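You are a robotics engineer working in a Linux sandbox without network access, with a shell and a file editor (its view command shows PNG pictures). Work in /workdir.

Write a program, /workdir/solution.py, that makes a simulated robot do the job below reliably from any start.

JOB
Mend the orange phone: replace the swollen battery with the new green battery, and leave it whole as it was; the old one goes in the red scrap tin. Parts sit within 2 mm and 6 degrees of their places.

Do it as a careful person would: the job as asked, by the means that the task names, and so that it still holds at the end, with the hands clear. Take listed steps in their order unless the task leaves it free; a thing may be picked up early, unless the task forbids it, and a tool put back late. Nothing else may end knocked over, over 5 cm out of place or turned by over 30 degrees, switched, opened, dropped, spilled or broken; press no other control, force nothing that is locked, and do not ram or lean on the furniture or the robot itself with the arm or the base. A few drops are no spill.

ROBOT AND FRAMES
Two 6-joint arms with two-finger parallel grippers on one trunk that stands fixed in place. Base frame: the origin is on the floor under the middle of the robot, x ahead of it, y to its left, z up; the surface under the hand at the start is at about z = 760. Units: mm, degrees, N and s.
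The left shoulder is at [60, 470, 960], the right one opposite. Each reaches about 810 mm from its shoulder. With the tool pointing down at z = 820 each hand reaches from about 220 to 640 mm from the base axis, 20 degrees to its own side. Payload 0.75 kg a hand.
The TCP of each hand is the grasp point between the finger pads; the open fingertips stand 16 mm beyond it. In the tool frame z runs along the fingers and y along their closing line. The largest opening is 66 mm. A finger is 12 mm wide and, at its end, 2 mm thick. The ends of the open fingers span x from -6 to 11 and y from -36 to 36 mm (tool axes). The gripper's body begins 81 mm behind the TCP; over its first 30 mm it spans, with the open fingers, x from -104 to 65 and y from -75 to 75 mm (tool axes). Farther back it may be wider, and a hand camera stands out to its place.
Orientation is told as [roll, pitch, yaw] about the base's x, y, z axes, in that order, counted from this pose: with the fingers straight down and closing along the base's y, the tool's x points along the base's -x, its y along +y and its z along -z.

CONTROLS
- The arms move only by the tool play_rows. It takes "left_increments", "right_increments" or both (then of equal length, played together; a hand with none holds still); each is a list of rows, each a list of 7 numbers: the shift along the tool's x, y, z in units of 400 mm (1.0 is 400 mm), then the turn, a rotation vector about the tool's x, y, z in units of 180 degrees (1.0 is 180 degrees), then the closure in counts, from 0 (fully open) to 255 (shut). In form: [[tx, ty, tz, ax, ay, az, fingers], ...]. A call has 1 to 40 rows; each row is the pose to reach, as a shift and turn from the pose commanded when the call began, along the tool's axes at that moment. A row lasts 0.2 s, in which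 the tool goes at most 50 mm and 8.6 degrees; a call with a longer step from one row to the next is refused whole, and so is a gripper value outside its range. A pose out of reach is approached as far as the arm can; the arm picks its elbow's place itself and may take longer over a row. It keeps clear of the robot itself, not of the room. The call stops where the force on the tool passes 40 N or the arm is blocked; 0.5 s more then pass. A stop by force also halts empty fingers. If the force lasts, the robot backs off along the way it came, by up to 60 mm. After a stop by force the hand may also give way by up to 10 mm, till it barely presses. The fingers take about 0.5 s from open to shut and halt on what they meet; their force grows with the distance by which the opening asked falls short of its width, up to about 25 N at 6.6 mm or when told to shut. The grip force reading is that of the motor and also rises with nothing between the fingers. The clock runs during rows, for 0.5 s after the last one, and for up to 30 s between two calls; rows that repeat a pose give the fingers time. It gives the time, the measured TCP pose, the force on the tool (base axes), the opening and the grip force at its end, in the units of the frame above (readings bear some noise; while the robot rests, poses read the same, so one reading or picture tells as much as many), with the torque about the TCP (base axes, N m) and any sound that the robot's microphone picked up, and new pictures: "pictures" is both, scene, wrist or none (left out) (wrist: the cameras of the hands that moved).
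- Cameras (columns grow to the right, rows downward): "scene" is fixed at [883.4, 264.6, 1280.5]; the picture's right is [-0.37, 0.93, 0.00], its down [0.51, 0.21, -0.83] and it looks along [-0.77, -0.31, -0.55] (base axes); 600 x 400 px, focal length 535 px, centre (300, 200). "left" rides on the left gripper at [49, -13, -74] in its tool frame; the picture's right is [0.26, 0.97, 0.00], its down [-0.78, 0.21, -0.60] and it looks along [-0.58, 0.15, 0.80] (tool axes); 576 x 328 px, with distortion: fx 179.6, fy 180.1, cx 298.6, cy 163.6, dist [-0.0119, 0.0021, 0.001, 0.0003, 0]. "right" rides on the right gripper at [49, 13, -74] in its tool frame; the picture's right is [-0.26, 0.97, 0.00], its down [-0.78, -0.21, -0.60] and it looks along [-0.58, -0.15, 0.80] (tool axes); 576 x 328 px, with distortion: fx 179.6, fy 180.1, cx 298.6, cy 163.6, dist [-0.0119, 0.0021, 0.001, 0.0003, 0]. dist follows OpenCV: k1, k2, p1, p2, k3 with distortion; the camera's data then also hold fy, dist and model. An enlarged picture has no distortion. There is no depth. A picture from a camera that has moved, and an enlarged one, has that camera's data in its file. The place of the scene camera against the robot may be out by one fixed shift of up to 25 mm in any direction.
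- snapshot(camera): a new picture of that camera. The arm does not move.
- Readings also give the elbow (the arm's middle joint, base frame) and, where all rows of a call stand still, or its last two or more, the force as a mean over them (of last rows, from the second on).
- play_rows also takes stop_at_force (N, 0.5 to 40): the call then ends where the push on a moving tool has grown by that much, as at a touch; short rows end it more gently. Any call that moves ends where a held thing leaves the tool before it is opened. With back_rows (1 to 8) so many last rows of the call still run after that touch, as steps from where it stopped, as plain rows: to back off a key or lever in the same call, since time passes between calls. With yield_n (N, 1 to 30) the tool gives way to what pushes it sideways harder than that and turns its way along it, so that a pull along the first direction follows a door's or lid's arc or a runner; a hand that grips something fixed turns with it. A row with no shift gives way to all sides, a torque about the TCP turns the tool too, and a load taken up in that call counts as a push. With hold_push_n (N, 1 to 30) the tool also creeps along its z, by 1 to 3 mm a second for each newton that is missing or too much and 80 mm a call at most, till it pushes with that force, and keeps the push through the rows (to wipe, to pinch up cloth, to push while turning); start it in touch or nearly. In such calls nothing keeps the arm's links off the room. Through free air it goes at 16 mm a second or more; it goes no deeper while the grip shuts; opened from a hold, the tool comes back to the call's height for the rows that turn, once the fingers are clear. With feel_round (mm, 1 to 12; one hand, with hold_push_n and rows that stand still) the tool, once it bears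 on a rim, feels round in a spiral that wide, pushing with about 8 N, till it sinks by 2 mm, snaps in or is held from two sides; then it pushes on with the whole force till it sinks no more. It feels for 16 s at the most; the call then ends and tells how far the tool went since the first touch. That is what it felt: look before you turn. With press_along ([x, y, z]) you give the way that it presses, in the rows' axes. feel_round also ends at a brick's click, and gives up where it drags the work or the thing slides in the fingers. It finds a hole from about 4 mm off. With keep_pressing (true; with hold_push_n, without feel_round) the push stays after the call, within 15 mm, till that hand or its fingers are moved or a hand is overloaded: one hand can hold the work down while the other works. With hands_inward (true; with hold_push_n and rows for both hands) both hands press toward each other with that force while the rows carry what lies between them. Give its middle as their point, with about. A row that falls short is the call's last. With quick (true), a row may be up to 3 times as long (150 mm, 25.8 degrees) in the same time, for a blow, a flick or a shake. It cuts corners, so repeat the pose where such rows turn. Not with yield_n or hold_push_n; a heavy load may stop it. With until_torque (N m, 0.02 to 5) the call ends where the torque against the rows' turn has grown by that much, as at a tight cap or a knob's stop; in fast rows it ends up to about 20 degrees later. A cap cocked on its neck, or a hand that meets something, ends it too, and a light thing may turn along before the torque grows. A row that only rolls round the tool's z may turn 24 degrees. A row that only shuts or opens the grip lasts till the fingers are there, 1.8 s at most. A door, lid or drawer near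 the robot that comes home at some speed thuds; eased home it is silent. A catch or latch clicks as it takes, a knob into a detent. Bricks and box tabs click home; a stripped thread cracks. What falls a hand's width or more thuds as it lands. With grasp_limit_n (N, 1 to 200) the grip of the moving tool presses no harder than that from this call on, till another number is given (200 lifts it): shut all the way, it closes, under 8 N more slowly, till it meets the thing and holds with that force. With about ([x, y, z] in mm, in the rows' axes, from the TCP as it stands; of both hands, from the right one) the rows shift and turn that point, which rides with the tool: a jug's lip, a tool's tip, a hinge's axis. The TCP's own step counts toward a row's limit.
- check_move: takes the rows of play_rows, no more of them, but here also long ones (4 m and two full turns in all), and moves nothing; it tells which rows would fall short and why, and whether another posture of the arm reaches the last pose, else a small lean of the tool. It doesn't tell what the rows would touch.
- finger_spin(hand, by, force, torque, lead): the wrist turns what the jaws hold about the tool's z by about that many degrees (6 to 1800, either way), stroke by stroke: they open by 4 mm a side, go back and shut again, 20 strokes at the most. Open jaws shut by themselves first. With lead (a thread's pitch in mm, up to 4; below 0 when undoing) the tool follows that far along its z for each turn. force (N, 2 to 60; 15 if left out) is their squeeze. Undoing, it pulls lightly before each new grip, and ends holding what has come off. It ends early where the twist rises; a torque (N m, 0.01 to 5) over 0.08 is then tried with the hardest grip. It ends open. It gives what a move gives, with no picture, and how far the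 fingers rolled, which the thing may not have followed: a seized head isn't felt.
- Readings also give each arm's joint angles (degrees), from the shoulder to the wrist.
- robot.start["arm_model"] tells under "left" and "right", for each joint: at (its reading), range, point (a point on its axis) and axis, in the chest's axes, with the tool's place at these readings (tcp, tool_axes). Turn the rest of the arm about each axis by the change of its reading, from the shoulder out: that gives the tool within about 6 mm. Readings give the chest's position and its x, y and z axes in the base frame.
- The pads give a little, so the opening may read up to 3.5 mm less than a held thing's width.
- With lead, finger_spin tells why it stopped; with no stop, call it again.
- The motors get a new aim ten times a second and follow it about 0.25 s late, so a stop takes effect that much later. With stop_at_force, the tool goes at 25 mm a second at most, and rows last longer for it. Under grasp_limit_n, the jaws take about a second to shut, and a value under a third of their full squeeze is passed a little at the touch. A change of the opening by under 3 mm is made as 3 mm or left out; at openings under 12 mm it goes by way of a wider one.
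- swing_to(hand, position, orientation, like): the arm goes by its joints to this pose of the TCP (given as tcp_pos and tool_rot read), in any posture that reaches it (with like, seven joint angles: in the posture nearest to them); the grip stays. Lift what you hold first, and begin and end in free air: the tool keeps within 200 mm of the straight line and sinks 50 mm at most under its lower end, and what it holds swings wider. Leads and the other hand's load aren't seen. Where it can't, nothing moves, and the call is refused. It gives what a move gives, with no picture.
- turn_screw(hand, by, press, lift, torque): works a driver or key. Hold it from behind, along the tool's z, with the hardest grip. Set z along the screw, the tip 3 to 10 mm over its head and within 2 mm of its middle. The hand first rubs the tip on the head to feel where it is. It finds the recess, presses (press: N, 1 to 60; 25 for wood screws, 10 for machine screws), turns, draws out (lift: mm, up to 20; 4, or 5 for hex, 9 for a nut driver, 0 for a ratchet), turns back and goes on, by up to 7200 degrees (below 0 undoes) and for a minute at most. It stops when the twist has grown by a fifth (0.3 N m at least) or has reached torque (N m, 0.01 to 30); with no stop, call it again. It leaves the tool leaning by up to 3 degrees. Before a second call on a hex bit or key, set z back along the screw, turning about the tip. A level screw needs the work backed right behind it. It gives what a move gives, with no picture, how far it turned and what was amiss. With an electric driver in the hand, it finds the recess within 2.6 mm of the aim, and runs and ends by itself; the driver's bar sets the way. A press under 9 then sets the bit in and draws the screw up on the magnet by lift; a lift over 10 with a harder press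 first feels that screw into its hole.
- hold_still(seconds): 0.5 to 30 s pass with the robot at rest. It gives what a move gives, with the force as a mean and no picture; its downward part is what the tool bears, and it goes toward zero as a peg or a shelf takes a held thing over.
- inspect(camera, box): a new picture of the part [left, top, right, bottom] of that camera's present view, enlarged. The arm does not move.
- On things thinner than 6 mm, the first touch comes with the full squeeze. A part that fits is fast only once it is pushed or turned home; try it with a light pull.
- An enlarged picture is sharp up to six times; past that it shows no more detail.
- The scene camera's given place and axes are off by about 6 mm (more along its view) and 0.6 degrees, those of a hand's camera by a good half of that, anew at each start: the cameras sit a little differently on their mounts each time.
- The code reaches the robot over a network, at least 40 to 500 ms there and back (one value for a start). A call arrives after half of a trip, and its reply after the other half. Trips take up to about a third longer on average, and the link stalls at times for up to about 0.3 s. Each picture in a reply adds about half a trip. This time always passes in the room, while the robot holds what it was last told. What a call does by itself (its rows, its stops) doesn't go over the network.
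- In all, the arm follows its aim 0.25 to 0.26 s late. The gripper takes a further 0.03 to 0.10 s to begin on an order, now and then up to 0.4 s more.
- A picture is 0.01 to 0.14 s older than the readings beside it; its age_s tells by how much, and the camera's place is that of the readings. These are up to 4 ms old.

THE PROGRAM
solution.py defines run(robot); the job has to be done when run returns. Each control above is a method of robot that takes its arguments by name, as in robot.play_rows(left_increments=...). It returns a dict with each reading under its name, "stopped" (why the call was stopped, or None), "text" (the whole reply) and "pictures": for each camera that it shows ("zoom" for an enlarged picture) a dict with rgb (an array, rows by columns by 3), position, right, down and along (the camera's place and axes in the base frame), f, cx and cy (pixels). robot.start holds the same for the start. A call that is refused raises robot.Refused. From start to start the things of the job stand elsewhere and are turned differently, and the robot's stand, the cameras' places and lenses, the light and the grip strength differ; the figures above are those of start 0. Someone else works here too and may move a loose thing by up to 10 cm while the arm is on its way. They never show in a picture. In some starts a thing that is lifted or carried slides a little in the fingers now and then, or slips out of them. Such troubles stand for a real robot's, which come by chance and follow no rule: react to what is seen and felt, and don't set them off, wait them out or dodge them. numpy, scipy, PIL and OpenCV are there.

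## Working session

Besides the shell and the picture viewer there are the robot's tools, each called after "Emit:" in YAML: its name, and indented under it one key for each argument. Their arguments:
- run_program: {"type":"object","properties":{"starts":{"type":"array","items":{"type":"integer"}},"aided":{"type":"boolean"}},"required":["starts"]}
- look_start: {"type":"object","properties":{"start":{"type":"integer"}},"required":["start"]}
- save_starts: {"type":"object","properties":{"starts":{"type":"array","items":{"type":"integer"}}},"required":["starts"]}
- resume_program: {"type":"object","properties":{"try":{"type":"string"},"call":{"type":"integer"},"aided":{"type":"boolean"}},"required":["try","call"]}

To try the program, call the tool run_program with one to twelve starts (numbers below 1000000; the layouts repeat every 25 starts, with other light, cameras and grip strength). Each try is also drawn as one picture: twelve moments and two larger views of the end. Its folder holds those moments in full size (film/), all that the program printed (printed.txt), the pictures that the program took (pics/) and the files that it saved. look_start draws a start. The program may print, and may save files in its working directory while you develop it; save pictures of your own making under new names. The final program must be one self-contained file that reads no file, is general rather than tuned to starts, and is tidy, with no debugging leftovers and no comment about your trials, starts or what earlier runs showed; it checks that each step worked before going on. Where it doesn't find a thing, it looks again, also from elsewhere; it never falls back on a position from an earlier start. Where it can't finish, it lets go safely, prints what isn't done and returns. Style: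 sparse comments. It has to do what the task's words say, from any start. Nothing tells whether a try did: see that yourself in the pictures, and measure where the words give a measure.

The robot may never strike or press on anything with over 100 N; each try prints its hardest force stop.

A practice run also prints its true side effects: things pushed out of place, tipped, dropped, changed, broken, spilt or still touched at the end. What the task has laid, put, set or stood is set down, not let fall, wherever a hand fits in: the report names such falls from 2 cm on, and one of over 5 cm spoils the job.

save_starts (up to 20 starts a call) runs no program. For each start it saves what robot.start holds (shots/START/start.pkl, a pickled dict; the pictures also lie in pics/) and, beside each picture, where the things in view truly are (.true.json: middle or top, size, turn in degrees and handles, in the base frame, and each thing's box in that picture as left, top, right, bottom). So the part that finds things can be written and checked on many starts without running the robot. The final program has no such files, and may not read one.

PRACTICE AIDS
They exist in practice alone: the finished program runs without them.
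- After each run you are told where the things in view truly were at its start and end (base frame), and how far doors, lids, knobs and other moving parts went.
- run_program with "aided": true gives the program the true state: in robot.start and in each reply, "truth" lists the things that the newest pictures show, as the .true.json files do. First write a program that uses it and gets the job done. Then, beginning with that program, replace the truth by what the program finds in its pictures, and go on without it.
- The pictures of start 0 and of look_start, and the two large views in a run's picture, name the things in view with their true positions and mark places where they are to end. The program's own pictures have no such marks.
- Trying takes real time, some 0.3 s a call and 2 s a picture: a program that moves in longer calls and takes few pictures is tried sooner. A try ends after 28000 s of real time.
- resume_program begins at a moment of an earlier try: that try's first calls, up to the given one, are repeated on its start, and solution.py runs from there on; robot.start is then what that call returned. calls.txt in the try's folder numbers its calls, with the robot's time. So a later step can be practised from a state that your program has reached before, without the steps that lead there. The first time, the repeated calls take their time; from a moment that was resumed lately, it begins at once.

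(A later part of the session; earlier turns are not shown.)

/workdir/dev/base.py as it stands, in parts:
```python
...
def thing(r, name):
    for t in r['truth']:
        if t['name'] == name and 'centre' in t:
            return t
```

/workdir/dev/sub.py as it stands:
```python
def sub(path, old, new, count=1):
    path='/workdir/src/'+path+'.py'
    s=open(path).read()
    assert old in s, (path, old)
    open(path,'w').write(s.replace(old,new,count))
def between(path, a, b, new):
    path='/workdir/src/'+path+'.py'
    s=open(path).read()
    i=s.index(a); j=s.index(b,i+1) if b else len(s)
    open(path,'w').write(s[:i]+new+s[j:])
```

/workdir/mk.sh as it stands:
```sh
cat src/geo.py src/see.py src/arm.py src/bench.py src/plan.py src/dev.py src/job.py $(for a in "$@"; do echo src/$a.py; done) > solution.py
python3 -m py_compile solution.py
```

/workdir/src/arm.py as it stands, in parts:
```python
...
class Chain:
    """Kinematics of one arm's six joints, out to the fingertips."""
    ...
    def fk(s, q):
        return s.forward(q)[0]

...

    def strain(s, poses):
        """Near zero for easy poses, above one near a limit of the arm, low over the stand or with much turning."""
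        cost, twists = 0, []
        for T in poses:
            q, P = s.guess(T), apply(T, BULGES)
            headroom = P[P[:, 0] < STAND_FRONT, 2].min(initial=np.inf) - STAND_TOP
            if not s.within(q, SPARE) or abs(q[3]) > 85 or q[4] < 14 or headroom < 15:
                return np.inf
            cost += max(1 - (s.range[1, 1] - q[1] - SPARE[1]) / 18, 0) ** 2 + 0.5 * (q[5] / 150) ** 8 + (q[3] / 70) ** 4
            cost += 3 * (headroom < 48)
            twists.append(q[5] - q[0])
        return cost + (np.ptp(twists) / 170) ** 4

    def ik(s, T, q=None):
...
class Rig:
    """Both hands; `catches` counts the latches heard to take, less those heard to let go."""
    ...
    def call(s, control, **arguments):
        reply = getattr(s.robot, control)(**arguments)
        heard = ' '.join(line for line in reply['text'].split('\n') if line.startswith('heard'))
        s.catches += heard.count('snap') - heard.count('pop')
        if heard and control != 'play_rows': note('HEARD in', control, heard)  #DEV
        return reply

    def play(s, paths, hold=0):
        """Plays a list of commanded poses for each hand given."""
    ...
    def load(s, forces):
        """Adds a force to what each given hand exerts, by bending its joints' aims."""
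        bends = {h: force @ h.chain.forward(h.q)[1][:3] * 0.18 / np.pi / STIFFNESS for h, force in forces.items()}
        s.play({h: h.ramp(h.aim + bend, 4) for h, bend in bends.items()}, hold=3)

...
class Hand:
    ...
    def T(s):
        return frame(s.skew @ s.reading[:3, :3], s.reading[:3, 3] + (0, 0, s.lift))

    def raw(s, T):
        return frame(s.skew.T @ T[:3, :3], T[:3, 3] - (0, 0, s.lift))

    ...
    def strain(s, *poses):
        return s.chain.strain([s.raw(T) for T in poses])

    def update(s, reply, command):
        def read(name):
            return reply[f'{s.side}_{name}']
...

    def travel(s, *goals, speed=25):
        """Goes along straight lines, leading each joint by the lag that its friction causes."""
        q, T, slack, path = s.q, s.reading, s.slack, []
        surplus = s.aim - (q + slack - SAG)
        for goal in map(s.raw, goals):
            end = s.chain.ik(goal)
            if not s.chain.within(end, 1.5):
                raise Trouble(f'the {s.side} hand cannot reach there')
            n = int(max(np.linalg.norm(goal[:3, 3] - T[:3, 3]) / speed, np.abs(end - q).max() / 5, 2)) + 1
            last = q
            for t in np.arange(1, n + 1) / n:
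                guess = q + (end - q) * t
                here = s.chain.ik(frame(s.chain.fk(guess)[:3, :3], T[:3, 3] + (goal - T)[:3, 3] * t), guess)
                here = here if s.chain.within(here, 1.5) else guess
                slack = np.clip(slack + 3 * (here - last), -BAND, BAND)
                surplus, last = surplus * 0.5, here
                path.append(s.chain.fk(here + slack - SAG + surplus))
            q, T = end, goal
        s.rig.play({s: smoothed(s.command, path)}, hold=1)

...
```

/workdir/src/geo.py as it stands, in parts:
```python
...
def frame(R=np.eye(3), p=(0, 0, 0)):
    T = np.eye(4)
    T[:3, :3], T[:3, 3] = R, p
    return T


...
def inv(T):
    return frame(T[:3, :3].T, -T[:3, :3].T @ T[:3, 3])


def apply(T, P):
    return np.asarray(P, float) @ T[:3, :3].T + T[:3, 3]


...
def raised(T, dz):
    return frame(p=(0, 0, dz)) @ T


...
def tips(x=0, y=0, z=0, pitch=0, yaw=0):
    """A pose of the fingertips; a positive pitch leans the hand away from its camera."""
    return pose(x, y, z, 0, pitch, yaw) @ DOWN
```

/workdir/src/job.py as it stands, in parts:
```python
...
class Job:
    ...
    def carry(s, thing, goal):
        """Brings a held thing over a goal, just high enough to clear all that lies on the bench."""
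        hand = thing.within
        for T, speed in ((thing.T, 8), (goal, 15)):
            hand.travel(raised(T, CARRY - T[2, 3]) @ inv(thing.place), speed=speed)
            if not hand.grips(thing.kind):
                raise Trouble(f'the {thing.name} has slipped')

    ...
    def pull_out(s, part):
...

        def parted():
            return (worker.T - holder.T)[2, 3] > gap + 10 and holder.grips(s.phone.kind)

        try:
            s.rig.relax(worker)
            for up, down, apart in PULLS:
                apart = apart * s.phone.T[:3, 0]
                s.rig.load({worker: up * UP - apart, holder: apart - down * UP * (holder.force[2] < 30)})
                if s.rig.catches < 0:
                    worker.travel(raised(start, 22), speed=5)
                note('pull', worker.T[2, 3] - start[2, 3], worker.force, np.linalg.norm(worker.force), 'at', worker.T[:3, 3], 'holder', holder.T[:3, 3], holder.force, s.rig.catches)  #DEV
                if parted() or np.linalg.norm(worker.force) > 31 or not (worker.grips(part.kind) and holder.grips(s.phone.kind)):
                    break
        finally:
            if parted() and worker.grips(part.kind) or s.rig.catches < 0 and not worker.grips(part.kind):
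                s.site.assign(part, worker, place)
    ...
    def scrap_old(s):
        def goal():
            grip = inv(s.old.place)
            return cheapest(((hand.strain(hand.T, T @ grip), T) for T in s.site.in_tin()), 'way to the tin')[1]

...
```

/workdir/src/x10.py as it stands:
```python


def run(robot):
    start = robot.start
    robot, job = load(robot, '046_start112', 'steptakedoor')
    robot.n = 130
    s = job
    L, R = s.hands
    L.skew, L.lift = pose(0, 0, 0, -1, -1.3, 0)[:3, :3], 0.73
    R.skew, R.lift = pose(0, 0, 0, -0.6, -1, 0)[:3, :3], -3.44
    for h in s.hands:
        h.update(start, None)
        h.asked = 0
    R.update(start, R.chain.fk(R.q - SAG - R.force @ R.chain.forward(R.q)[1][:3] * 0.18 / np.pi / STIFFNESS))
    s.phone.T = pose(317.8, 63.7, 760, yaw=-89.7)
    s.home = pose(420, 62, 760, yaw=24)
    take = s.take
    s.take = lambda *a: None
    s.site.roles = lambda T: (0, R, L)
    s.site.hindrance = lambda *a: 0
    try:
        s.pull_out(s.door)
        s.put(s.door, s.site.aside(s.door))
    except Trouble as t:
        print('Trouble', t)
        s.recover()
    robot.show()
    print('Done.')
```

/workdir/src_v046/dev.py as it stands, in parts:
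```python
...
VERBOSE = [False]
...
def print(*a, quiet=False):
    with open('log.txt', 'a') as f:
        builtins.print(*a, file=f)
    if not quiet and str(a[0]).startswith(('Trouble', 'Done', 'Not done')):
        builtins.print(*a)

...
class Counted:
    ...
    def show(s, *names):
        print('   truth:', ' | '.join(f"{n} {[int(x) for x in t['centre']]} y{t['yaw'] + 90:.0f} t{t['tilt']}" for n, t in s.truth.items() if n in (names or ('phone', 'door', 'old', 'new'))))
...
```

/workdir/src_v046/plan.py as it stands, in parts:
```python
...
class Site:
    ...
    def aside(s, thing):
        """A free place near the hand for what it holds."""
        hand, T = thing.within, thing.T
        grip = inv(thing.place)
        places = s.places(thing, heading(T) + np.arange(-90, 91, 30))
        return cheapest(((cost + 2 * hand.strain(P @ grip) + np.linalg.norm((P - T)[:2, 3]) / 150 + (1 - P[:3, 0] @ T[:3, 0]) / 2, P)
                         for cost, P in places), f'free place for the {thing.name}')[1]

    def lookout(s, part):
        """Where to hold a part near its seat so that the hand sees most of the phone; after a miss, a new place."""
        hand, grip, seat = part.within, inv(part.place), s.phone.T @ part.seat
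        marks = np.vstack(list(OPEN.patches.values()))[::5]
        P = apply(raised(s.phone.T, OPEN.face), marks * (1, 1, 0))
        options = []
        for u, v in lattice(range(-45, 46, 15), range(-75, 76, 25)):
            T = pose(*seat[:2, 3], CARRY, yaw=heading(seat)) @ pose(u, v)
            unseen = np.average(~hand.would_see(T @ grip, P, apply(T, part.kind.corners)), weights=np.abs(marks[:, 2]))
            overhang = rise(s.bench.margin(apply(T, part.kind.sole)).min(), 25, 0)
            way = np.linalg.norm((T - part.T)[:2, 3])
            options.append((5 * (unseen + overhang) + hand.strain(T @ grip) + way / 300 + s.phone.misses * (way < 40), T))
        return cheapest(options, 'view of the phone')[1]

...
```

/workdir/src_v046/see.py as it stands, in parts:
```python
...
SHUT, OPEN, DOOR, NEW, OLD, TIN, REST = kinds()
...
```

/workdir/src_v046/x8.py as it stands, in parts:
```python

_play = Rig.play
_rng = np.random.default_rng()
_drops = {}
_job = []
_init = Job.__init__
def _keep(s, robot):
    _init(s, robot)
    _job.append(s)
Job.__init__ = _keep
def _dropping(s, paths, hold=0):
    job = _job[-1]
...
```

```bash
cd /workdir && cut -c1-240 runs/048_start112/log.txt
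```

```text
   pull -0.17 [-1. 2.2 1.4] 2.81 at [317.9 71.5 769.7] holder [319.1 35.8 763.6] [ 2. 1.6 20.5] 0
   pull -0.18 [-0.1 0.7 1.6] 1.74 at [317.8 71.6 769.7] holder [319.1 35.8 763.6] [ 2.1 2.1 20.7] 0
   pull -0.15 [-0.3 2. -1.1] 2.36 at [317.9 71.4 769.7] holder [319.2 35.7 763.6] [ 1.9 1.6 20.6] 0
   pull -0.15 [-0.6 1.7 -1.9] 2.65 at [317.9 71.4 769.7] holder [319.2 35.7 763.6] [ 1.8 1.4 20.9] 0
   pull -0.15 [-0.7 2.8 -2.3] 3.64 at [317.9 71.3 769.7] holder [319.2 35.6 763.6] [ 1.9 1. 21.5] 0
   pull -0.15 [-1. 1.9 -3.1] 3.78 at [317.9 71.3 769.7] holder [319.2 35.6 763.6] [ 1.7 1. 21.2] 0
   pull -0.27 [-1.9 2.2 -5. ] 5.81 at [317.8 71.2 769.6] holder [319.1 35.2 763.7] [ 1.8 3. 18.5] 0
   pull 0.07 [ 0.4 -0.5 -14.6] 14.64 at [317.8 70.8 769.9] holder [319. 34.9 763.8] [ 1.2 1.4 26.4] 0
   pull 0.07 [ -0.4 0.2 -13.3] 13.35 at [317.8 70.8 769.9] holder [318.9 34.9 763.8] [ 1.5 2.1 24.2] 0
   pull 0.07 [ 0.2 -0.9 -15.5] 15.51 at [317.8 70.7 769.9] holder [318.9 34.8 763.7] [ 1.6 2.1 29.4] 0
   pull 0.15 [ -0.8 0.3 -15.5] 15.54 at [317.5 70.4 770. ] holder [318.8 34.7 763.6] [ 1.1 2.1 29.3] 0
   pull 0.29 [ -1.1 2.6 -14.9] 15.22 at [317.7 70.2 770.1] holder [318.9 34.6 763.6] [ 0.7 0.3 30. ] 0
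   pull 0.49 [ -1.3 0.8 -17.2] 17.28 at [317.7 70.1 770.3] holder [318.9 34.5 763.4] [ 0.9 1.4 32.8] 0
   pull 0.37 [ -0.9 0.5 -14.2] 14.19 at [318. 69.9 770.2] holder [319. 34.3 763.4] [ 2.2 3.4 31.6] 0
#146 t201.9 left at [328.4  64.4 787. ] lag [ -6.4   6.7 -15. ] F [-0.1 -0.5 -5. ] q [ 50.2  29.4 104.5  27.3  31.  120. ] aim [-0.2 -1.3 -1.1 -0.   0.6 -0.2] open 47.0 ['heard: pop']
#146 t201.9 right at [319.1  33.3 762.6] lag [22.3 31.8 49.3] F [ 1.1  5.  30.7] q [ 56.8  40.4  92.3  40.6  24.  117.4] aim [ 0.1  3.7  3.1 -1.1  0.6 -0.7] open 47.5 ['heard: pop']
   pull 22.52 [ 1.9 -2.6 -2.1] 3.84 at [317.9 72.2 792.4] holder [319.2 33.3 762.6] [ 1.1 5.8 30.6] -1
   #155 left held door at [438.1 72.7 789.1 0.4 -1. 0.8] tip [ -7.8 0. 1.1 -0. 19.7 179.9] 0.91
   left lowered 0 [ 1.1 -0.2 19.6 0. -0.1 0.3] F [-3.3 4.9 6.1]
   #161 left wide door at [440.7 70. 768.8 -0.3 1. 0.1] tip [ -9.2 1.5 43.4 -0.3 20.6 -179.2] [[0.86, 0.9]]
   #162 left zoom door at [440.9 70.1 768.3 -0.2 1.5 -0. ] tip [ -9.8 1.4 43.8 -0.3 21.1 -179. ] 0.75
   truth: phone [370, 78, 767] y253 t0 | new [393, -43, 779] y23 t0 | door [421, 67, 770] y-2 t10 | old [373, 87, 769] y253 t0
Done.
```

View /workdir/runs/048_start112/film.png

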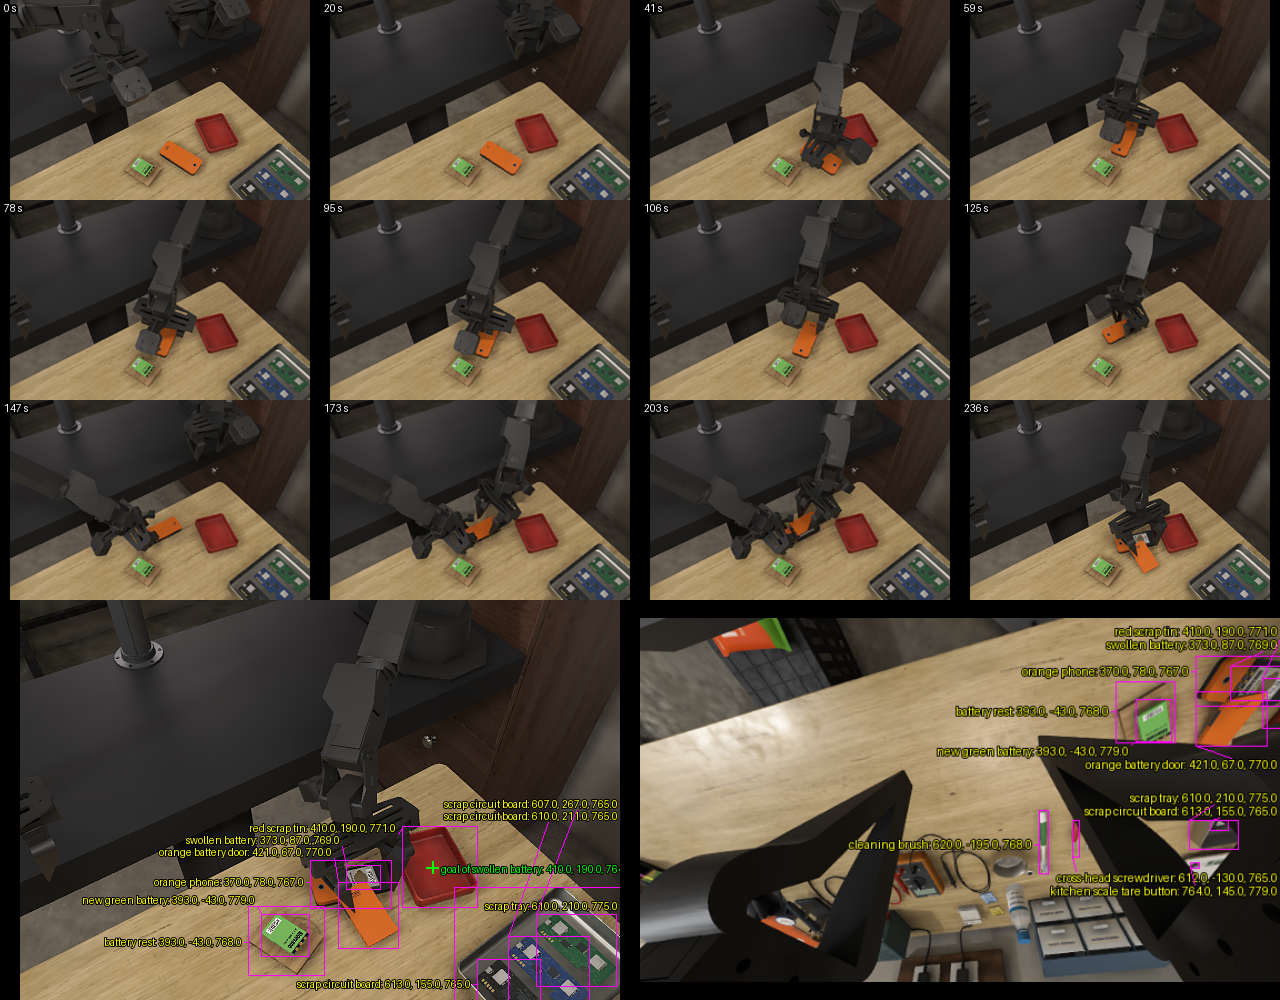

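```bash
cd /workdir && ls runs/048_start112 runs/048_start112/pics runs/048_start112/film; tail -34 runs/048_start112/calls.txt | cut -c1-260
```

```text
runs/048_start112:
calls.txt
film
film.png
fit155_door_held.jpg
fit161_door_wide.jpg
fit162_door_zoom.jpg
log.txt
looks.pkl
pics
printed.txt
solution.py

runs/048_start112/film:
00_0s.png
01_20s.png
02_41s.png
03_59s.png
04_78s.png
05_95s.png
06_106s.png
07_125s.png
08_147s.png
09_173s.png
10_203s.png
11_236s.png

runs/048_start112/pics:
157_zoom.json
157_zoom.png
187_zoom.json
187_zoom.png
193_left.json
193_left.png
194_zoom.json
194_zoom.png
129 178.1 s play_rows
130 178.3 s inspect
131 179.5 s play_rows
132 181.2 s play_rows
133 182.6 s play_rows
134 184.1 s play_rows
135 185.6 s play_rows
136 187.1 s play_rows
137 188.5 s play_rows
138 190.0 s play_rows
139 191.5 s play_rows
140 193.0 s play_rows
141 194.5 s play_rows
142 195.9 s play_rows
143 197.4 s play_rows
144 198.9 s play_rows
145 200.4 s play_rows
146 201.9 s play_rows
147 203.3 s play_rows
148 206.6 s play_rows
149 208.3 s play_rows
150 209.8 s play_rows
151 215.1 s play_rows
152 216.8 s play_rows
153 225.5 s play_rows
154 227.9 s play_rows
155 228.1 s inspect
156 229.7 s play_rows
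157 230.7 s play_rows
158 231.8 s play_rows
159 233.5 s play_rows
160 235.0 s play_rows
161 235.1 s snapshot
162 235.6 s inspect
```

```bash
cd /workdir && python3 - <<'EOF'
s=open('src/x10.py').read()
s=s.replace("    try:\n        s.pull_out","""    play = Rig.play
    def watched(r, paths, hold=0):
        play(r, paths, hold)
        if r.catches < 0:
            VERBOSE[0] = True
            r.call('snapshot', camera='scene')
            robot.show()
    Rig.play = watched
    try:
        s.pull_out""")
open('src/x10.py','w').write(s)
EOF
sh mk.sh x10
```

```text
(no output)
```

Emit:
resume_program:
  try: "046_start112"
  call: 130
  aided: true

```text
start 112: the program ran to its end; ended at 254 s after 54 calls; force stops 1, the hardest at 44 N; side effects: none; picture: runs/049_start112/film.png
truly, at the start (base frame, mm): orange phone middle [419.0, 60.0, 767.0], turned -68.0 degrees; new green battery middle [393.0, -43.0, 779.0], turned -67.0 degrees; orange battery door middle [405.0, 54.0, 772.0], turned -68.0 degrees; red scrap tin top [410.0, 190.0, 764.0], turned 164.0 degrees; battery rest middle [393.0, -43.0, 768.0], turned -67.0 degrees; red scrap tin middle [410.0, 190.0, 771.0], turned 164.0 degrees; flat screwdriver middle [612.0, -74.0, 765.0], turned 4.0 degrees; star screwdriver middle [612.0, -102.0, 765.0], turned 1.0 degrees; cross-head screwdriver middle [612.0, -130.0, 765.0], turned -2.0 degrees; plastic pry tool middle [610.0, -35.0, 762.0], turned 2.0 degrees; cleaning brush middle [620.0, -195.0, 768.0], turned 0.0 degrees; scrap tray middle [610.0, 210.0, 775.0], turned -87.0 degrees; scrap circuit board middle [613.0, 155.0, 765.0], turned -87.0 degrees; scrap circuit board middle [610.0, 211.0, 765.0],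 turned -87.0 degrees; scrap circuit board middle [607.0, 267.0, 765.0], turned -87.0 degrees; small steel dish middle [650.0, -275.0, 774.0], turned -90.0 degrees
truly, at the end (base frame, mm): orange phone middle [359.0, 81.0, 767.0], turned 164.0 degrees; new green battery middle [393.0, -43.0, 779.0], turned -67.0 degrees; orange battery door middle [423.0, 67.0, 766.0], turned -92.0 degrees; swollen battery middle [361.0, 90.0, 769.0], turned 164.0 degrees; red scrap tin top [410.0, 190.0, 764.0], turned 164.0 degrees; red scrap tin middle [410.0, 190.0, 771.0], turned 164.0 degrees; battery rest middle [393.0, -43.0, 768.0], turned -67.0 degrees; scrap tray middle [610.0, 210.0, 775.0], turned -87.0 degrees; scrap circuit board middle [610.0, 211.0, 765.0], turned -87.0 degrees; scrap circuit board middle [607.0, 267.0, 765.0], turned -87.0 degrees; scrap circuit board middle [613.0, 155.0, 765.0], turned -87.0 degrees; cleaning brush middle [620.0, -195.0, 768.0], turned 0.0 degrees; cross-head screwdriver middle [612.0, -130.0, 765.0], turned -2.0 degrees; black test lead plug middle [595.0, -474.0, 797.0], turned -90.0 degrees; star screwdriver middle [612.0, -102.0, 765.0], turned 1.0 degrees; small steel dish middle [650.0, -275.0, 774.0], turned -90.0 degrees
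Trouble stopped in row 3 (right hand): the force on the tool passed its limit at 44 N (the readings are from after the stop); the commanded pose is now the measured one
Done.
```

```bash
cd /workdir && cut -c1-240 runs/049_start112/log.txt
```

```text
   pull -0.17 [-1.1 2.7 1.7] 3.36 at [318.1 71.6 769.6] holder [319.4 35.8 763.8] [ 2.5 2.1 20.6] 0
   pull -0.18 [-0.1 1.1 1.9] 2.19 at [318.1 71.7 769.6] holder [319.4 35.8 763.8] [ 1.9 2.5 20.6] 0
   pull -0.15 [-0.6 1.8 -1.3] 2.28 at [318.1 71.5 769.6] holder [319.5 35.7 763.8] [ 1.8 1.7 20.8] 0
   pull -0.15 [-0.9 1.8 -2.3] 3.05 at [318.1 71.5 769.6] holder [319.5 35.7 763.8] [ 1.9 1.1 20.9] 0
   pull -0.15 [-0.8 2.8 -2.4] 3.76 at [318.1 71.4 769.6] holder [319.5 35.6 763.8] [ 1.7 0.9 21.2] 0
   pull -0.15 [-0.8 1.7 -3.5] 3.96 at [318.1 71.4 769.6] holder [319.5 35.6 763.8] [ 1.8 1.4 21.5] 0
   pull -0.27 [-1.8 2. -5. ] 5.73 at [317.6 71.2 769.5] holder [319.2 35.4 763.7] [ 1.7 2.9 18.6] 0
   pull 0.07 [ 0.4 -0.5 -14.5] 14.5 at [317.6 70.8 769.8] holder [319.1 35.1 763.8] [ 1.4 1.7 25.9] 0
   pull 0.07 [ -0.5 0.5 -13.2] 13.17 at [317.6 70.8 769.8] holder [319. 35.1 763.8] [ 1.4 1.5 24.5] 0
   pull 0.07 [ 0.5 -0.8 -15.3] 15.31 at [317.6 70.8 769.8] holder [319. 35. 763.7] [ 1.3 2.4 29.3] 0
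   pull 0.35 [ -0.7 0.1 -15.6] 15.59 at [317.6 70.5 770.1] holder [318.9 34.9 763.7] [ 1.1 2.2 29.6] 0
   pull 0.47 [ -1.2 2.5 -14.6] 14.84 at [317.8 70.4 770.2] holder [319. 34.8 763.7] [ 1.2 1. 29.3] 0
   pull 0.57 [ -0.8 1. -17.1] 17.1 at [317.7 70.3 770.3] holder [319. 34.8 763.6] [ 1.1 1.8 32.9] 0
   pull 0.79 [ -0.5 1. -15.6] 15.63 at [318. 70. 770.5] holder [319. 34.2 763.7] [ 0.4 2. 31.3] 0
   pull 0.77 [ -0.3 -2.1 -15.5] 15.61 at [318. 69.8 770.5] holder [319. 34. 763.7] [ 1.4 4.9 32.2] 0
   pull 0.77 [ -2. -2.8 -15.8] 16.17 at [317.9 69.7 770.5] holder [319. 33.9 763.7] [ 1.5 6.2 30.1] 0
   pull 0.89 [ -0.4 -5.3 -17.9] 18.66 at [317.8 69.4 770.6] holder [319. 33.7 763.3] [ 1.5 8.2 32.1] 0
   pull 0.89 [ 0.2 -7.7 -17.8] 19.35 at [317.8 69.3 770.6] holder [319. 33.6 763.3] [ 1.2 8.3 31.5] 0
   pull 0.89 [ -0.3 -7.3 -18.4] 19.79 at [317.8 69.3 770.6] holder [319. 33.6 763.2] [ 0.5 8. 31.1] 0
#151 t209.0 left at [328.2  66.8 787.2] lag [0.  0.  0.7] F [ -0.9  -4.9 -11.3] q [ 49.8  29.3 104.6  27.7  31.6 118.9] aim [0. 0. 0. 0. 0. 0.] open 47.0 ['heard: pop', 'stopped in row 3 (right hand): the force on the tool passed its limit 
#151 t209.0 right at [319.   33.1 763.1] lag [ 0.   0.  -3.4] F [ 1.9 12.  34.5] q [ 56.7  40.3  92.4  40.9  24.  116.8] aim [0. 0. 0. 0. 0. 0.] open 47.5 ['heard: pop', 'stopped in row 3 (right hand): the force on the tool passed its limit
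Trouble stopped in row 3 (right hand): the force on the tool passed its limit at 44 N (the readings are from after the stop); the commanded pose is now the measured one
   truth: phone [318, 61, 768] y269 t0 | new [393, -43, 779] y23 t0 | door [329, 75, 788] y270 t1
#154 t211.4 right at [318.6  33.4 763.4] lag [-1.4 -1.9 -8.9] F [ 0.8  1.3 -0.3] q [ 56.7  40.3  92.3  41.   24.3 116.6] aim [ 0.  -0.5 -0.1 -0.1 -0.  -0. ] open 47.5 
   truth: phone [318, 61, 768] y269 t0 | new [393, -43, 779] y23 t0 | door [329, 75, 788] y270 t1
#156 t213.3 right at [318.5  33.6 763.6] lag [-1.5 -1.7 -8.7] F [ 0.3  0.6 -0.7] q [ 56.7  40.3  92.3  41.3  24.3 116.1] aim [ 0.  -0.5 -0.1 -0.3 -0.1  0.5] open 58.4 
   truth: phone [318, 61, 767] y269 t0 | new [393, -43, 779] y23 t0 | door [329, 75, 788] y270 t1
#158 t215.1 right at [319.7  33.2 817.7] lag [ -1.4  -5.8 -18.3] F [ 0.5 -0.4 -1.8] q [ 56.6  33.8  91.9  33.1  29.6 125.5] aim [ 0.2 -1.2 -0.5  0.1  0.1 -0.4] open 58.4 
   truth: phone [318, 61, 767] y269 t0 | new [393, -43, 779] y23 t0 | door [329, 75, 788] y270 t6
#160 t220.6 right at [ 298.1 -280.3  965.4] lag [-0.9  2.2 -4.5] F [2.5 2.8 0.2] q [ 36.8  -8.2 113.8   1.8  73.6  36.8] aim [ 0.1 -0.1 -0.2 -0.8  0.4 -0.2] open 65.9 
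   truth: phone [318, 61, 767] y269 t0 | new [393, -43, 779] y23 t0 | door [329, 75, 788] y270 t6
#162 t222.8 left at [328.3  67.6 786.6] lag [-1.3  2.5 -4.6] F [-0.1  0.1  0.3] q [ 49.8  29.3 104.7  27.3  31.6 119.2] aim [ 0.  -0.5 -0.1  0.3 -0.  -0.3] open 47.0 
   truth: phone [318, 61, 767] y269 t0 | new [393, -43, 779] y23 t0 | door [329, 75, 788] y270 t6
#165 t225.0 left at [328.6  68.4 794.8] lag [ -4.2   6.2 -15.9] F [ 1.  -0.4 -1.5] q [ 49.8  28.2 104.4  25.9  32.9 120.9] aim [-0.  -1.7 -0.5  0.3  0.2 -0.3] open 47.0 
   truth: phone [318, 61, 767] y269 t0 | new [393, -43, 779] y23 t0 | door [329, 75, 796] y270 t6
#167 t234.0 left at [415.2  72.3 789.8] lag [-1.3  4.  -3.8] F [-2.4  2.6  0. ] q [ 53.   40.   81.  -14.1  50.1 -78.7] aim [ 0.2 -0.3 -0.4 -0.1 -0.2 -0.4] open 47.0 
#168 t236.2 left at [430.   71.7 791.1] lag [-1.9  3.2 -2.9] F [-1.2  0.5  0.2] q [  54.    41.3   79.5  -21.8   50.9 -112.3] aim [-0.  -0.1 -0.6  0.1 -0.  -0.7] open 47.0 
   truth: phone [357, 82, 767] y255 t0 | new [393, -43, 779] y23 t0 | door [420, 69, 788] y-1 t8 | old [359, 92, 769] y255 t0
   #170 left held door at [440.1 72. 790.4 0.4 -0.1 1.1] tip [ -10.1 -0.2 0.7 0. 20.6 -179.8] 0.48
#171 t238.2 left at [431.1  72.  768.4] lag [-0.2 -1.4  5.1] F [-2.4  1.5  8.2] q [  53.9   43.8   79.7  -22.7   48.5 -111.5] aim [-0.2  0.2  0.5 -0.  -0.9  0.2] open 47.0 
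   truth: phone [357, 82, 767] y255 t0 | new [393, -43, 779] y23 t0 | door [421, 69, 766] y-2 t4 | old [359, 92, 769] y255 t0
#173 t239.4 left at [432.8  70.4 767.8] lag [ 1.2 -1.8  6.7] F [-3.2  3.  14.8] q [  53.8   43.8   79.9  -22.7   47.5 -111.1] aim [-0.1  0.4  0.5 -0.  -0.7  0.2] open 47.0 
   truth: phone [359, 81, 767] y254 t0 | new [393, -43, 779] y23 t0 | door [423, 67, 766] y-2 t4 | old [361, 90, 769] y254 t0
   left lowered 0 [ 1. 0.3 19.1 -0.1 -0.1 0.1] F [-3.2 3. 14.8]
#175 t241.1 left at [432.7  70.4 767.8] lag [-1.5  1.9 -4.5] F [ 0.4 -1.3  0.4] q [  53.8   43.9   79.8  -22.8   47.6 -111.1] aim [-0.  -0.5 -0.   0.  -0.1 -0. ] open 47.0 
   truth: phone [359, 81, 767] y254 t0 | new [393, -43, 779] y23 t0 | door [423, 67, 766] y-2 t4 | old [361, 90, 769] y254 t0
#177 t243.0 left at [432.6  70.1 767.8] lag [-1.6  1.6 -4.5] F [ 0.3 -0.9  0.5] q [  53.8   43.9   79.8  -22.7   47.5 -111.1] aim [-0.  -0.5 -0.1 -0.  -0.  -0. ] open 58.0 
   truth: phone [359, 81, 767] y254 t0 | new [393, -43, 779] y23 t0 | door [423, 67, 766] y-2 t4 | old [361, 90, 769] y254 t0
#179 t244.7 left at [431.2  70.9 810.6] lag [ -4.6   5.8 -20.4] F [ 0.6 -0.2 -2.2] q [  53.8   39.4   78.9  -20.5   52.9 -114.1] aim [ 0.  -1.9 -0.6 -0.2  0.2  0. ] open 58.0 
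   truth: phone [359, 81, 767] y254 t0 | new [393, -43, 779] y23 t0 | door [423, 67, 766] y-2 t4 | old [361, 90, 769] y254 t0
   #181 left wide door at [443.2 70.6 764. 0.9 1.7 1.1] tip [ -13.4 1.3 46.2 1. 22.3 -179.6] [[0.97, 1.0]]
   #182 left zoom door at [443.4 70.7 763.7 0.5 2.5 1. ] tip [ -14.2 0.8 46.3 0.6 23.1 -179.6] 1.0
#183 t254.1 left at [298.3 221.  960.5] lag [-0.5 -0.8 -6.3] F [ 3.2 -2.3 -0.7] q [ 45.5   1.1 105.1   0.3  75.3  45.6] aim [-0.2 -1.  -0.2  0.1  0.4 -0.1] open 65.9 
   truth: phone [359, 81, 767] y254 t0 | new [393, -43, 779] y23 t0 | door [423, 67, 766] y-2 t4 | old [361, 90, 769] y254 t0
   truth: phone [359, 81, 767] y254 t0 | new [393, -43, 779] y23 t0 | door [423, 67, 766] y-2 t4 | old [361, 90, 769] y254 t0
Done.
```

```bash
cd /workdir && ls shots | head -3; cat > /tmp/dip.py <<'EOF'
import pickle, numpy as np, glob
src=''.join(open(f'/workdir/src/{n}.py').read() for n in 'geo see arm bench plan'.split())
exec(src)
start=pickle.load(open(sorted(glob.glob('/workdir/shots/*/start.pkl'))[0],'rb'))
c=Chain(start,'left')
q0=np.array([49.8,28.2,104.4,25.9,32.9,120.9]);q1=np.array([54.,41.3,79.5,-21.8,50.9,-112.3])
body=apply(inv(tips(-8,0,1.2,21,180)),DOOR.corners)
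for t in np.linspace(0,1,9):
    R=c.fk(q0+(q1-q0)*t)[:3,:3]
    print(round(t,2),(body@R[2]).min().round(1))
EOF
python3 /tmp/dip.py
```

```text
0
1
10
0.0 -2.7
0.12 -9.8
0.25 -18.0
0.38 -22.3
0.5 -21.1
0.62 -21.5
0.75 -18.5
0.88 -11.0
1.0 -3.3
```

```bash
cd /workdir && cat > /tmp/e.py <<'EOF'
exec(open('/workdir/dev/sub.py').read())
sub('arm', '''    def strain(s, poses):''', '''    def strain(s, poses, twists):''')
sub('arm', '''        cost, twists = 0, []
''', '''        cost = 0
''')
sub('arm', '''        return s.chain.strain([s.raw(T) for T in poses])
''', '''        return s.chain.strain([s.raw(T) for T in poses], [])

    def effort(s, T):
        """The strain of a pose that is reached from the present one."""
        return s.chain.strain([s.raw(T)], [s.q[5] - s.q[0]])
''')
sub('arm', '''    def travel(s, *goals, speed=25):
        """Goes along straight lines, leading each joint by the lag that its friction causes."""''',
'''    def travel(s, *goals, speed=25, load=np.zeros((1, 3))):
        """Goes along straight lines, higher where a load would swing down, and leads each joint by its friction's lag."""''')
sub('arm', '''                here = s.chain.ik(frame(s.chain.fk(guess)[:3, :3], T[:3, 3] + (goal - T)[:3, 3] * t), guess)
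''', '''                via = frame(s.chain.fk(guess)[:3, :3], T[:3, 3] + (goal - T)[:3, 3] * t)
                dip = np.dot([apply(A, load)[:, 2].min() for A in (T, goal, via)], (1 - t, t, -1))
                here = s.chain.ik(raised(via, max(dip, 0)), guess)
''')
sub('job', '''@ inv(thing.place), speed=speed)''', '''@ inv(thing.place), speed=speed, load=apply(thing.place, thing.kind.corners))''')
sub('job', '''hand.strain(hand.T, T @ grip)''', '''hand.effort(T @ grip)''')
sub('plan', '''2 * hand.strain(P @ grip)''', '''2 * hand.effort(P @ grip)''')
sub('plan', '''5 * (unseen + overhang) + hand.strain(T @ grip)''', '''5 * (unseen + overhang) + hand.effort(T @ grip)''')
sub('job', '''(holder.force[2] < 30)''', '''(holder.force[2] < 25.5)''')
EOF
python3 /tmp/e.py; sh mk.sh x10
```

```text
(no output)
```

Emit:
resume_program:
  try: "046_start112"
  call: 130
  aided: true

```text
start 112: the program ran to its end; ended at 224 s after 43 calls; force stops 0; side effects: none; picture: runs/050_start112/film.png
truly, at the start (base frame, mm): orange phone middle [419.0, 60.0, 767.0], turned -68.0 degrees; new green battery middle [393.0, -43.0, 779.0], turned -67.0 degrees; orange battery door middle [405.0, 54.0, 772.0], turned -68.0 degrees; red scrap tin top [410.0, 190.0, 764.0], turned 164.0 degrees; battery rest middle [393.0, -43.0, 768.0], turned -67.0 degrees; red scrap tin middle [410.0, 190.0, 771.0], turned 164.0 degrees; flat screwdriver middle [612.0, -74.0, 765.0], turned 4.0 degrees; star screwdriver middle [612.0, -102.0, 765.0], turned 1.0 degrees; cross-head screwdriver middle [612.0, -130.0, 765.0], turned -2.0 degrees; plastic pry tool middle [610.0, -35.0, 762.0], turned 2.0 degrees; cleaning brush middle [620.0, -195.0, 768.0], turned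 0.0 degrees; scrap tray middle [610.0, 210.0, 775.0], turned -87.0 degrees; scrap circuit board middle [613.0, 155.0, 765.0], turned -87.0 degrees; scrap circuit board middle [610.0, 211.0, 765.0], turned -87.0 degrees; scrap circuit board middle [607.0, 267.0, 765.0], turned -87.0 degrees; small steel dish middle [650.0, -275.0, 774.0], turned -90.0 degrees
truly, at the end (base frame, mm): orange phone middle [318.0, 62.0, 767.0], turned 179.0 degrees; new green battery middle [393.0, -43.0, 779.0], turned -67.0 degrees; orange battery door middle [402.0, 74.0, 762.0], turned 179.0 degrees; swollen battery middle [318.0, 72.0, 769.0], turned 179.0 degrees; red scrap tin top [410.0, 190.0, 764.0], turned 164.0 degrees; red scrap tin middle [410.0, 190.0, 771.0], turned 164.0 degrees; battery rest middle [393.0, -43.0, 768.0], turned -67.0 degrees; scrap circuit board middle [613.0, 155.0, 765.0], turned -87.0 degrees; scrap tray middle [610.0, 210.0, 775.0], turned -87.0 degrees; scrap circuit board middle [610.0, 211.0, 765.0], turned -87.0 degrees; cross-head screwdriver middle [612.0, -130.0, 765.0], turned -2.0 degrees; scrap circuit board middle [607.0, 267.0, 765.0], turned -87.0 degrees; cleaning brush middle [620.0, -195.0, 768.0], turned 0.0 degrees; black test lead plug middle [595.0, -474.0, 797.0], turned -90.0 degrees; small steel dish middle [650.0, -275.0, 774.0], turned -90.0 degrees; red test lead plug middle [595.0, -506.0, 797.0], turned -90.0 degrees
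Done.
```

```bash
cd /workdir && cut -c1-240 runs/050_start112/log.txt
```

```text
   pull -0.17 [-0.2 0.6 2.7] 2.75 at [318. 71.7 769.6] holder [319.4 35.8 763.8] [ 2.4 3.2 20.4] 0
   pull -0.17 [-0.5 0.5 0.6] 0.93 at [318. 71.7 769.6] holder [319.4 35.8 763.8] [ 1.8 2.4 20.5] 0
   pull -0.18 [-0.5 1.7 1.2] 2.15 at [318.1 71.7 769.6] holder [319.4 35.8 763.8] [ 1.9 1.7 20.8] 0
   pull -0.18 [-0.5 1.6 -2.7] 3.18 at [318.1 71.7 769.6] holder [319.4 35.7 763.8] [ 1.9 1.6 20.8] 0
   pull -0.18 [-1.2 1.7 -4.2] 4.75 at [318.1 71.7 769.6] holder [319.4 35.7 763.8] [ 1.9 1.3 21.1] 0
   pull -0.18 [ 0.1 0.2 -5.7] 5.65 at [318.1 71.7 769.6] holder [319.4 35.7 763.8] [ 1.9 1.4 21.4] 0
   pull -0.15 [ -0.4 1.1 -11.7] 11.8 at [317.7 71. 769.6] holder [319.3 35.3 763.7] [ 0.6 1. 21.6] 0
   pull -0.13 [ 0.7 -1.7 -14.5] 14.58 at [317.6 70.8 769.6] holder [319.2 35. 763.8] [ 1.9 2.4 25.5] 0
   pull 0.15 [ -0. 0.6 -14.9] 14.94 at [317.8 70.6 769.9] holder [319.2 34.9 763.7] [ 0.6 0.5 26.5] 0
#141 t194.4 left at [323.   65.6 779.9] lag [ -5.8   8.3 -16. ] F [ 0.3 -0.2 -1.9] q [ 50.6  30.1 104.7  27.2  31.1 119.7] aim [-0.  -1.4 -1.1  0.1  0.5  0.1] open 47.0 ['heard: pop']
#141 t194.4 right at [319.8  34.1 763.4] lag [15.8 20.6 33.2] F [ 0.8  0.4 24.4] q [ 56.8  40.4  92.2  40.8  23.9 117.3] aim [ 0.2  2.5  2.1 -0.7  0.4 -0.5] open 47.5 ['heard: pop']
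   truth: phone [319, 61, 767] y269 t0 | new [393, -43, 779] y23 t0 | door [324, 73, 782] y270 t1
#143 t196.2 left at [319.3  70.7 793.6] lag [ -2.2   2.8 -11.4] F [ 2.2 -2.7 -2.1] q [ 50.6  27.9 104.9  24.6  34.  122.1] aim [-0.1 -1.3 -0.4 -0.3  0.9  0.3] open 47.0 
   truth: phone [319, 61, 767] y269 t0 | new [393, -43, 779] y23 t0 | door [320, 77, 796] y269 t1 | old [319, 71, 769] y269 t0
   pull 23.88 [ 2.2 -2.7 -2.1] 4.07 at [319.3 70.7 793.6] holder [319.8 34.1 763.4] [ 1.7 0.4 24.2] -1
#145 t199.1 right at [318.7  34.8 764.5] lag [-2.4 -1.3 -7.9] F [ 0.  -0.4 -0.2] q [ 56.8  40.4  91.9  40.3  24.6 117.9] aim [-0.  -0.5  0.2  0.5 -0.7 -0.6] open 47.5 
   truth: phone [318, 62, 768] y269 t0 | new [393, -43, 779] y23 t0 | door [320, 77, 796] y269 t1 | old [318, 72, 770] y269 t0
#147 t201.0 right at [319.2  35.  764.6] lag [-1.9 -1.1 -7.8] F [-0.3 -0.2 -0. ] q [ 56.8  40.4  91.9  40.4  24.5 117.8] aim [-0.  -0.5  0.3  0.4 -0.6 -0.5] open 58.6 
   truth: phone [318, 62, 767] y269 t0 | new [393, -43, 779] y23 t0 | door [320, 77, 796] y269 t1 | old [318, 72, 769] y269 t0
#149 t202.7 right at [321.5  36.5 817.4] lag [  0.   -3.3 -17. ] F [ 0.   1.3 -2.1] q [ 56.7  34.3  91.   32.4  29.7 127.1] aim [ 0.1 -1.4  0.1  0.3 -0.  -0.8] open 58.6 
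   truth: phone [318, 62, 767] y269 t0 | new [393, -43, 779] y23 t0 | door [320, 77, 796] y269 t1 | old [318, 72, 769] y269 t0
#151 t208.3 right at [ 300.4 -279.9  964.2] lag [ 1.4  2.6 -5.7] F [ 2.9  2.7 -0.2] q [ 36.5  -7.5 113.3   2.   73.8  36. ] aim [ 0.5 -0.7  0.3 -1.   0.2  0.6] open 65.9 
   truth: phone [318, 62, 767] y269 t0 | new [393, -43, 779] y23 t0 | door [320, 78, 796] y269 t1 | old [318, 72, 769] y269 t0
#153 t210.2 left at [319.8  71.7 797.8] lag [ -2.2   3.4 -11.1] F [ 2.5 -2.3 -1.5] q [ 50.5  27.2 105.1  24.3  34.2 122.7] aim [ 0.  -1.3 -0.3 -0.1  0.4 -0.1] open 47.0 
   truth: phone [318, 62, 767] y269 t0 | new [393, -43, 779] y23 t0 | door [320, 78, 800] y269 t1 | old [318, 72, 769] y269 t0
#155 t212.5 left at [399.4  71.2 790.6] lag [-2.9  2.8 -3.4] F [-3.2  2.5  0.5] q [ 43.1  36.6  88.9  22.2  43.9 119.5] aim [-0.1  0.2 -1.3 -0.2  1.  -0.2] open 47.0 
   truth: phone [318, 62, 767] y269 t0 | new [393, -43, 779] y23 t0 | door [400, 78, 793] y269 t1 | old [318, 72, 769] y269 t0
   #157 left held door at [399.4 63.4 789.2 -0.3 1.2 -88.9] tip [ -7.8 0.1 1.2 -0. 22. 179.7] 0.93
#158 t214.6 left at [397.7  70.1 764.9] lag [-1.2 -0.3  0.5] F [0.7 0.2 1.7] q [ 43.   39.4  89.7  24.8  40.4 116. ] aim [-0.2  0.1 -0.2  0.4  0.2 -0.5] open 47.0 
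   truth: phone [318, 62, 767] y269 t0 | new [393, -43, 779] y23 t0 | door [399, 77, 767] y269 t1 | old [318, 72, 769] y269 t0
#160 t215.8 left at [398.   69.3 761.9] lag [-5.4  3.1 -3.3] F [-2.3  1.9  0.9] q [ 43.   39.8  89.7  25.5  39.9 115.2] aim [-0.2  0.1 -1.   0.2  0.3 -0.4] open 47.0 
   truth: phone [318, 62, 767] y269 t0 | new [393, -43, 779] y23 t0 | door [399, 77, 764] y269 t0 | old [318, 72, 769] y269 t0
#162 t216.9 left at [400.   67.8 762.1] lag [-4.6  3.  -1.2] F [-2.6  3.4  5.1] q [ 42.9  40.   89.3  25.9  39.8 114.6] aim [-0.1  0.3 -0.9  0.1  0.  -0.2] open 47.0 
   truth: phone [318, 62, 767] y269 t0 | new [393, -43, 779] y23 t0 | door [401, 75, 764] y269 t0 | old [318, 72, 769] y269 t0
#164 t218.0 left at [400.6  67.2 762.1] lag [-3.1  3.2  0.3] F [-2.8  4.2  6.5] q [ 42.8  40.2  89.1  26.   39.8 114.6] aim [ 0.1  0.4 -0.8 -0.2 -0.2 -0.1] open 47.0 
   truth: phone [318, 62, 767] y269 t0 | new [393, -43, 779] y23 t0 | door [402, 75, 764] y269 t0 | old [318, 72, 769] y269 t0
   left lowered 2 [ 0.6 -0.6 12.9 -0.3 0.1 -0.1] F [-2.8 4.2 6.5]
#166 t219.3 left at [400.6  67.2 762. ] lag [-1.8  1.6 -4.5] F [-0.2  0.2  3.4] q [ 42.8  40.2  89.1  26.   39.8 114.5] aim [ 0.  -0.5 -0.1 -0.   0.   0. ] open 47.0 
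   truth: phone [318, 62, 767] y269 t0 | new [393, -43, 779] y23 t0 | door [402, 75, 764] y269 t0 | old [318, 72, 769] y269 t0
#168 t221.3 left at [400.7  66.8 762.5] lag [-1.6  1.2 -4. ] F [ 0.4 -0.5  0.8] q [ 42.8  40.1  89.2  26.3  39.8 114.3] aim [ 0.  -0.5 -0.1 -0.3  0.1  0.3] open 58.2 
   truth: phone [318, 62, 767] y269 t0 | new [393, -43, 779] y23 t0 | door [402, 74, 762] y269 t0 | old [318, 72, 769] y269 t0
#170 t223.0 left at [399.7  67.9 812.7] lag [ -5.4   5.7 -18.3] F [ 0.  -1.  -3.1] q [ 42.8  34.2  88.8  23.4  45.4 118.3] aim [ 0.1 -1.5 -1.1 -0.4  0.7  0.3] open 58.2 
   truth: phone [318, 62, 767] y269 t0 | new [393, -43, 779] y23 t0 | door [402, 74, 762] y269 t0 | old [318, 72, 769] y269 t0
   #172 left wide door at [400.5 60.7 758.8 -0.3 0.1 -89.5] tip [ -7.3 -0.9 53.9 -0.2 22.5 179.6] [[0.97, 1.0]]
   #173 left zoom door at [400.5 60.6 758.8 -0.7 0. -89.6] tip [ -7.3 -1.4 53.9 -0.7 22.4 179.5] 1.0
   truth: phone [318, 62, 767] y269 t0 | new [393, -43, 779] y23 t0 | door [402, 74, 762] y269 t0 | old [318, 72, 769] y269 t0
Done.
```

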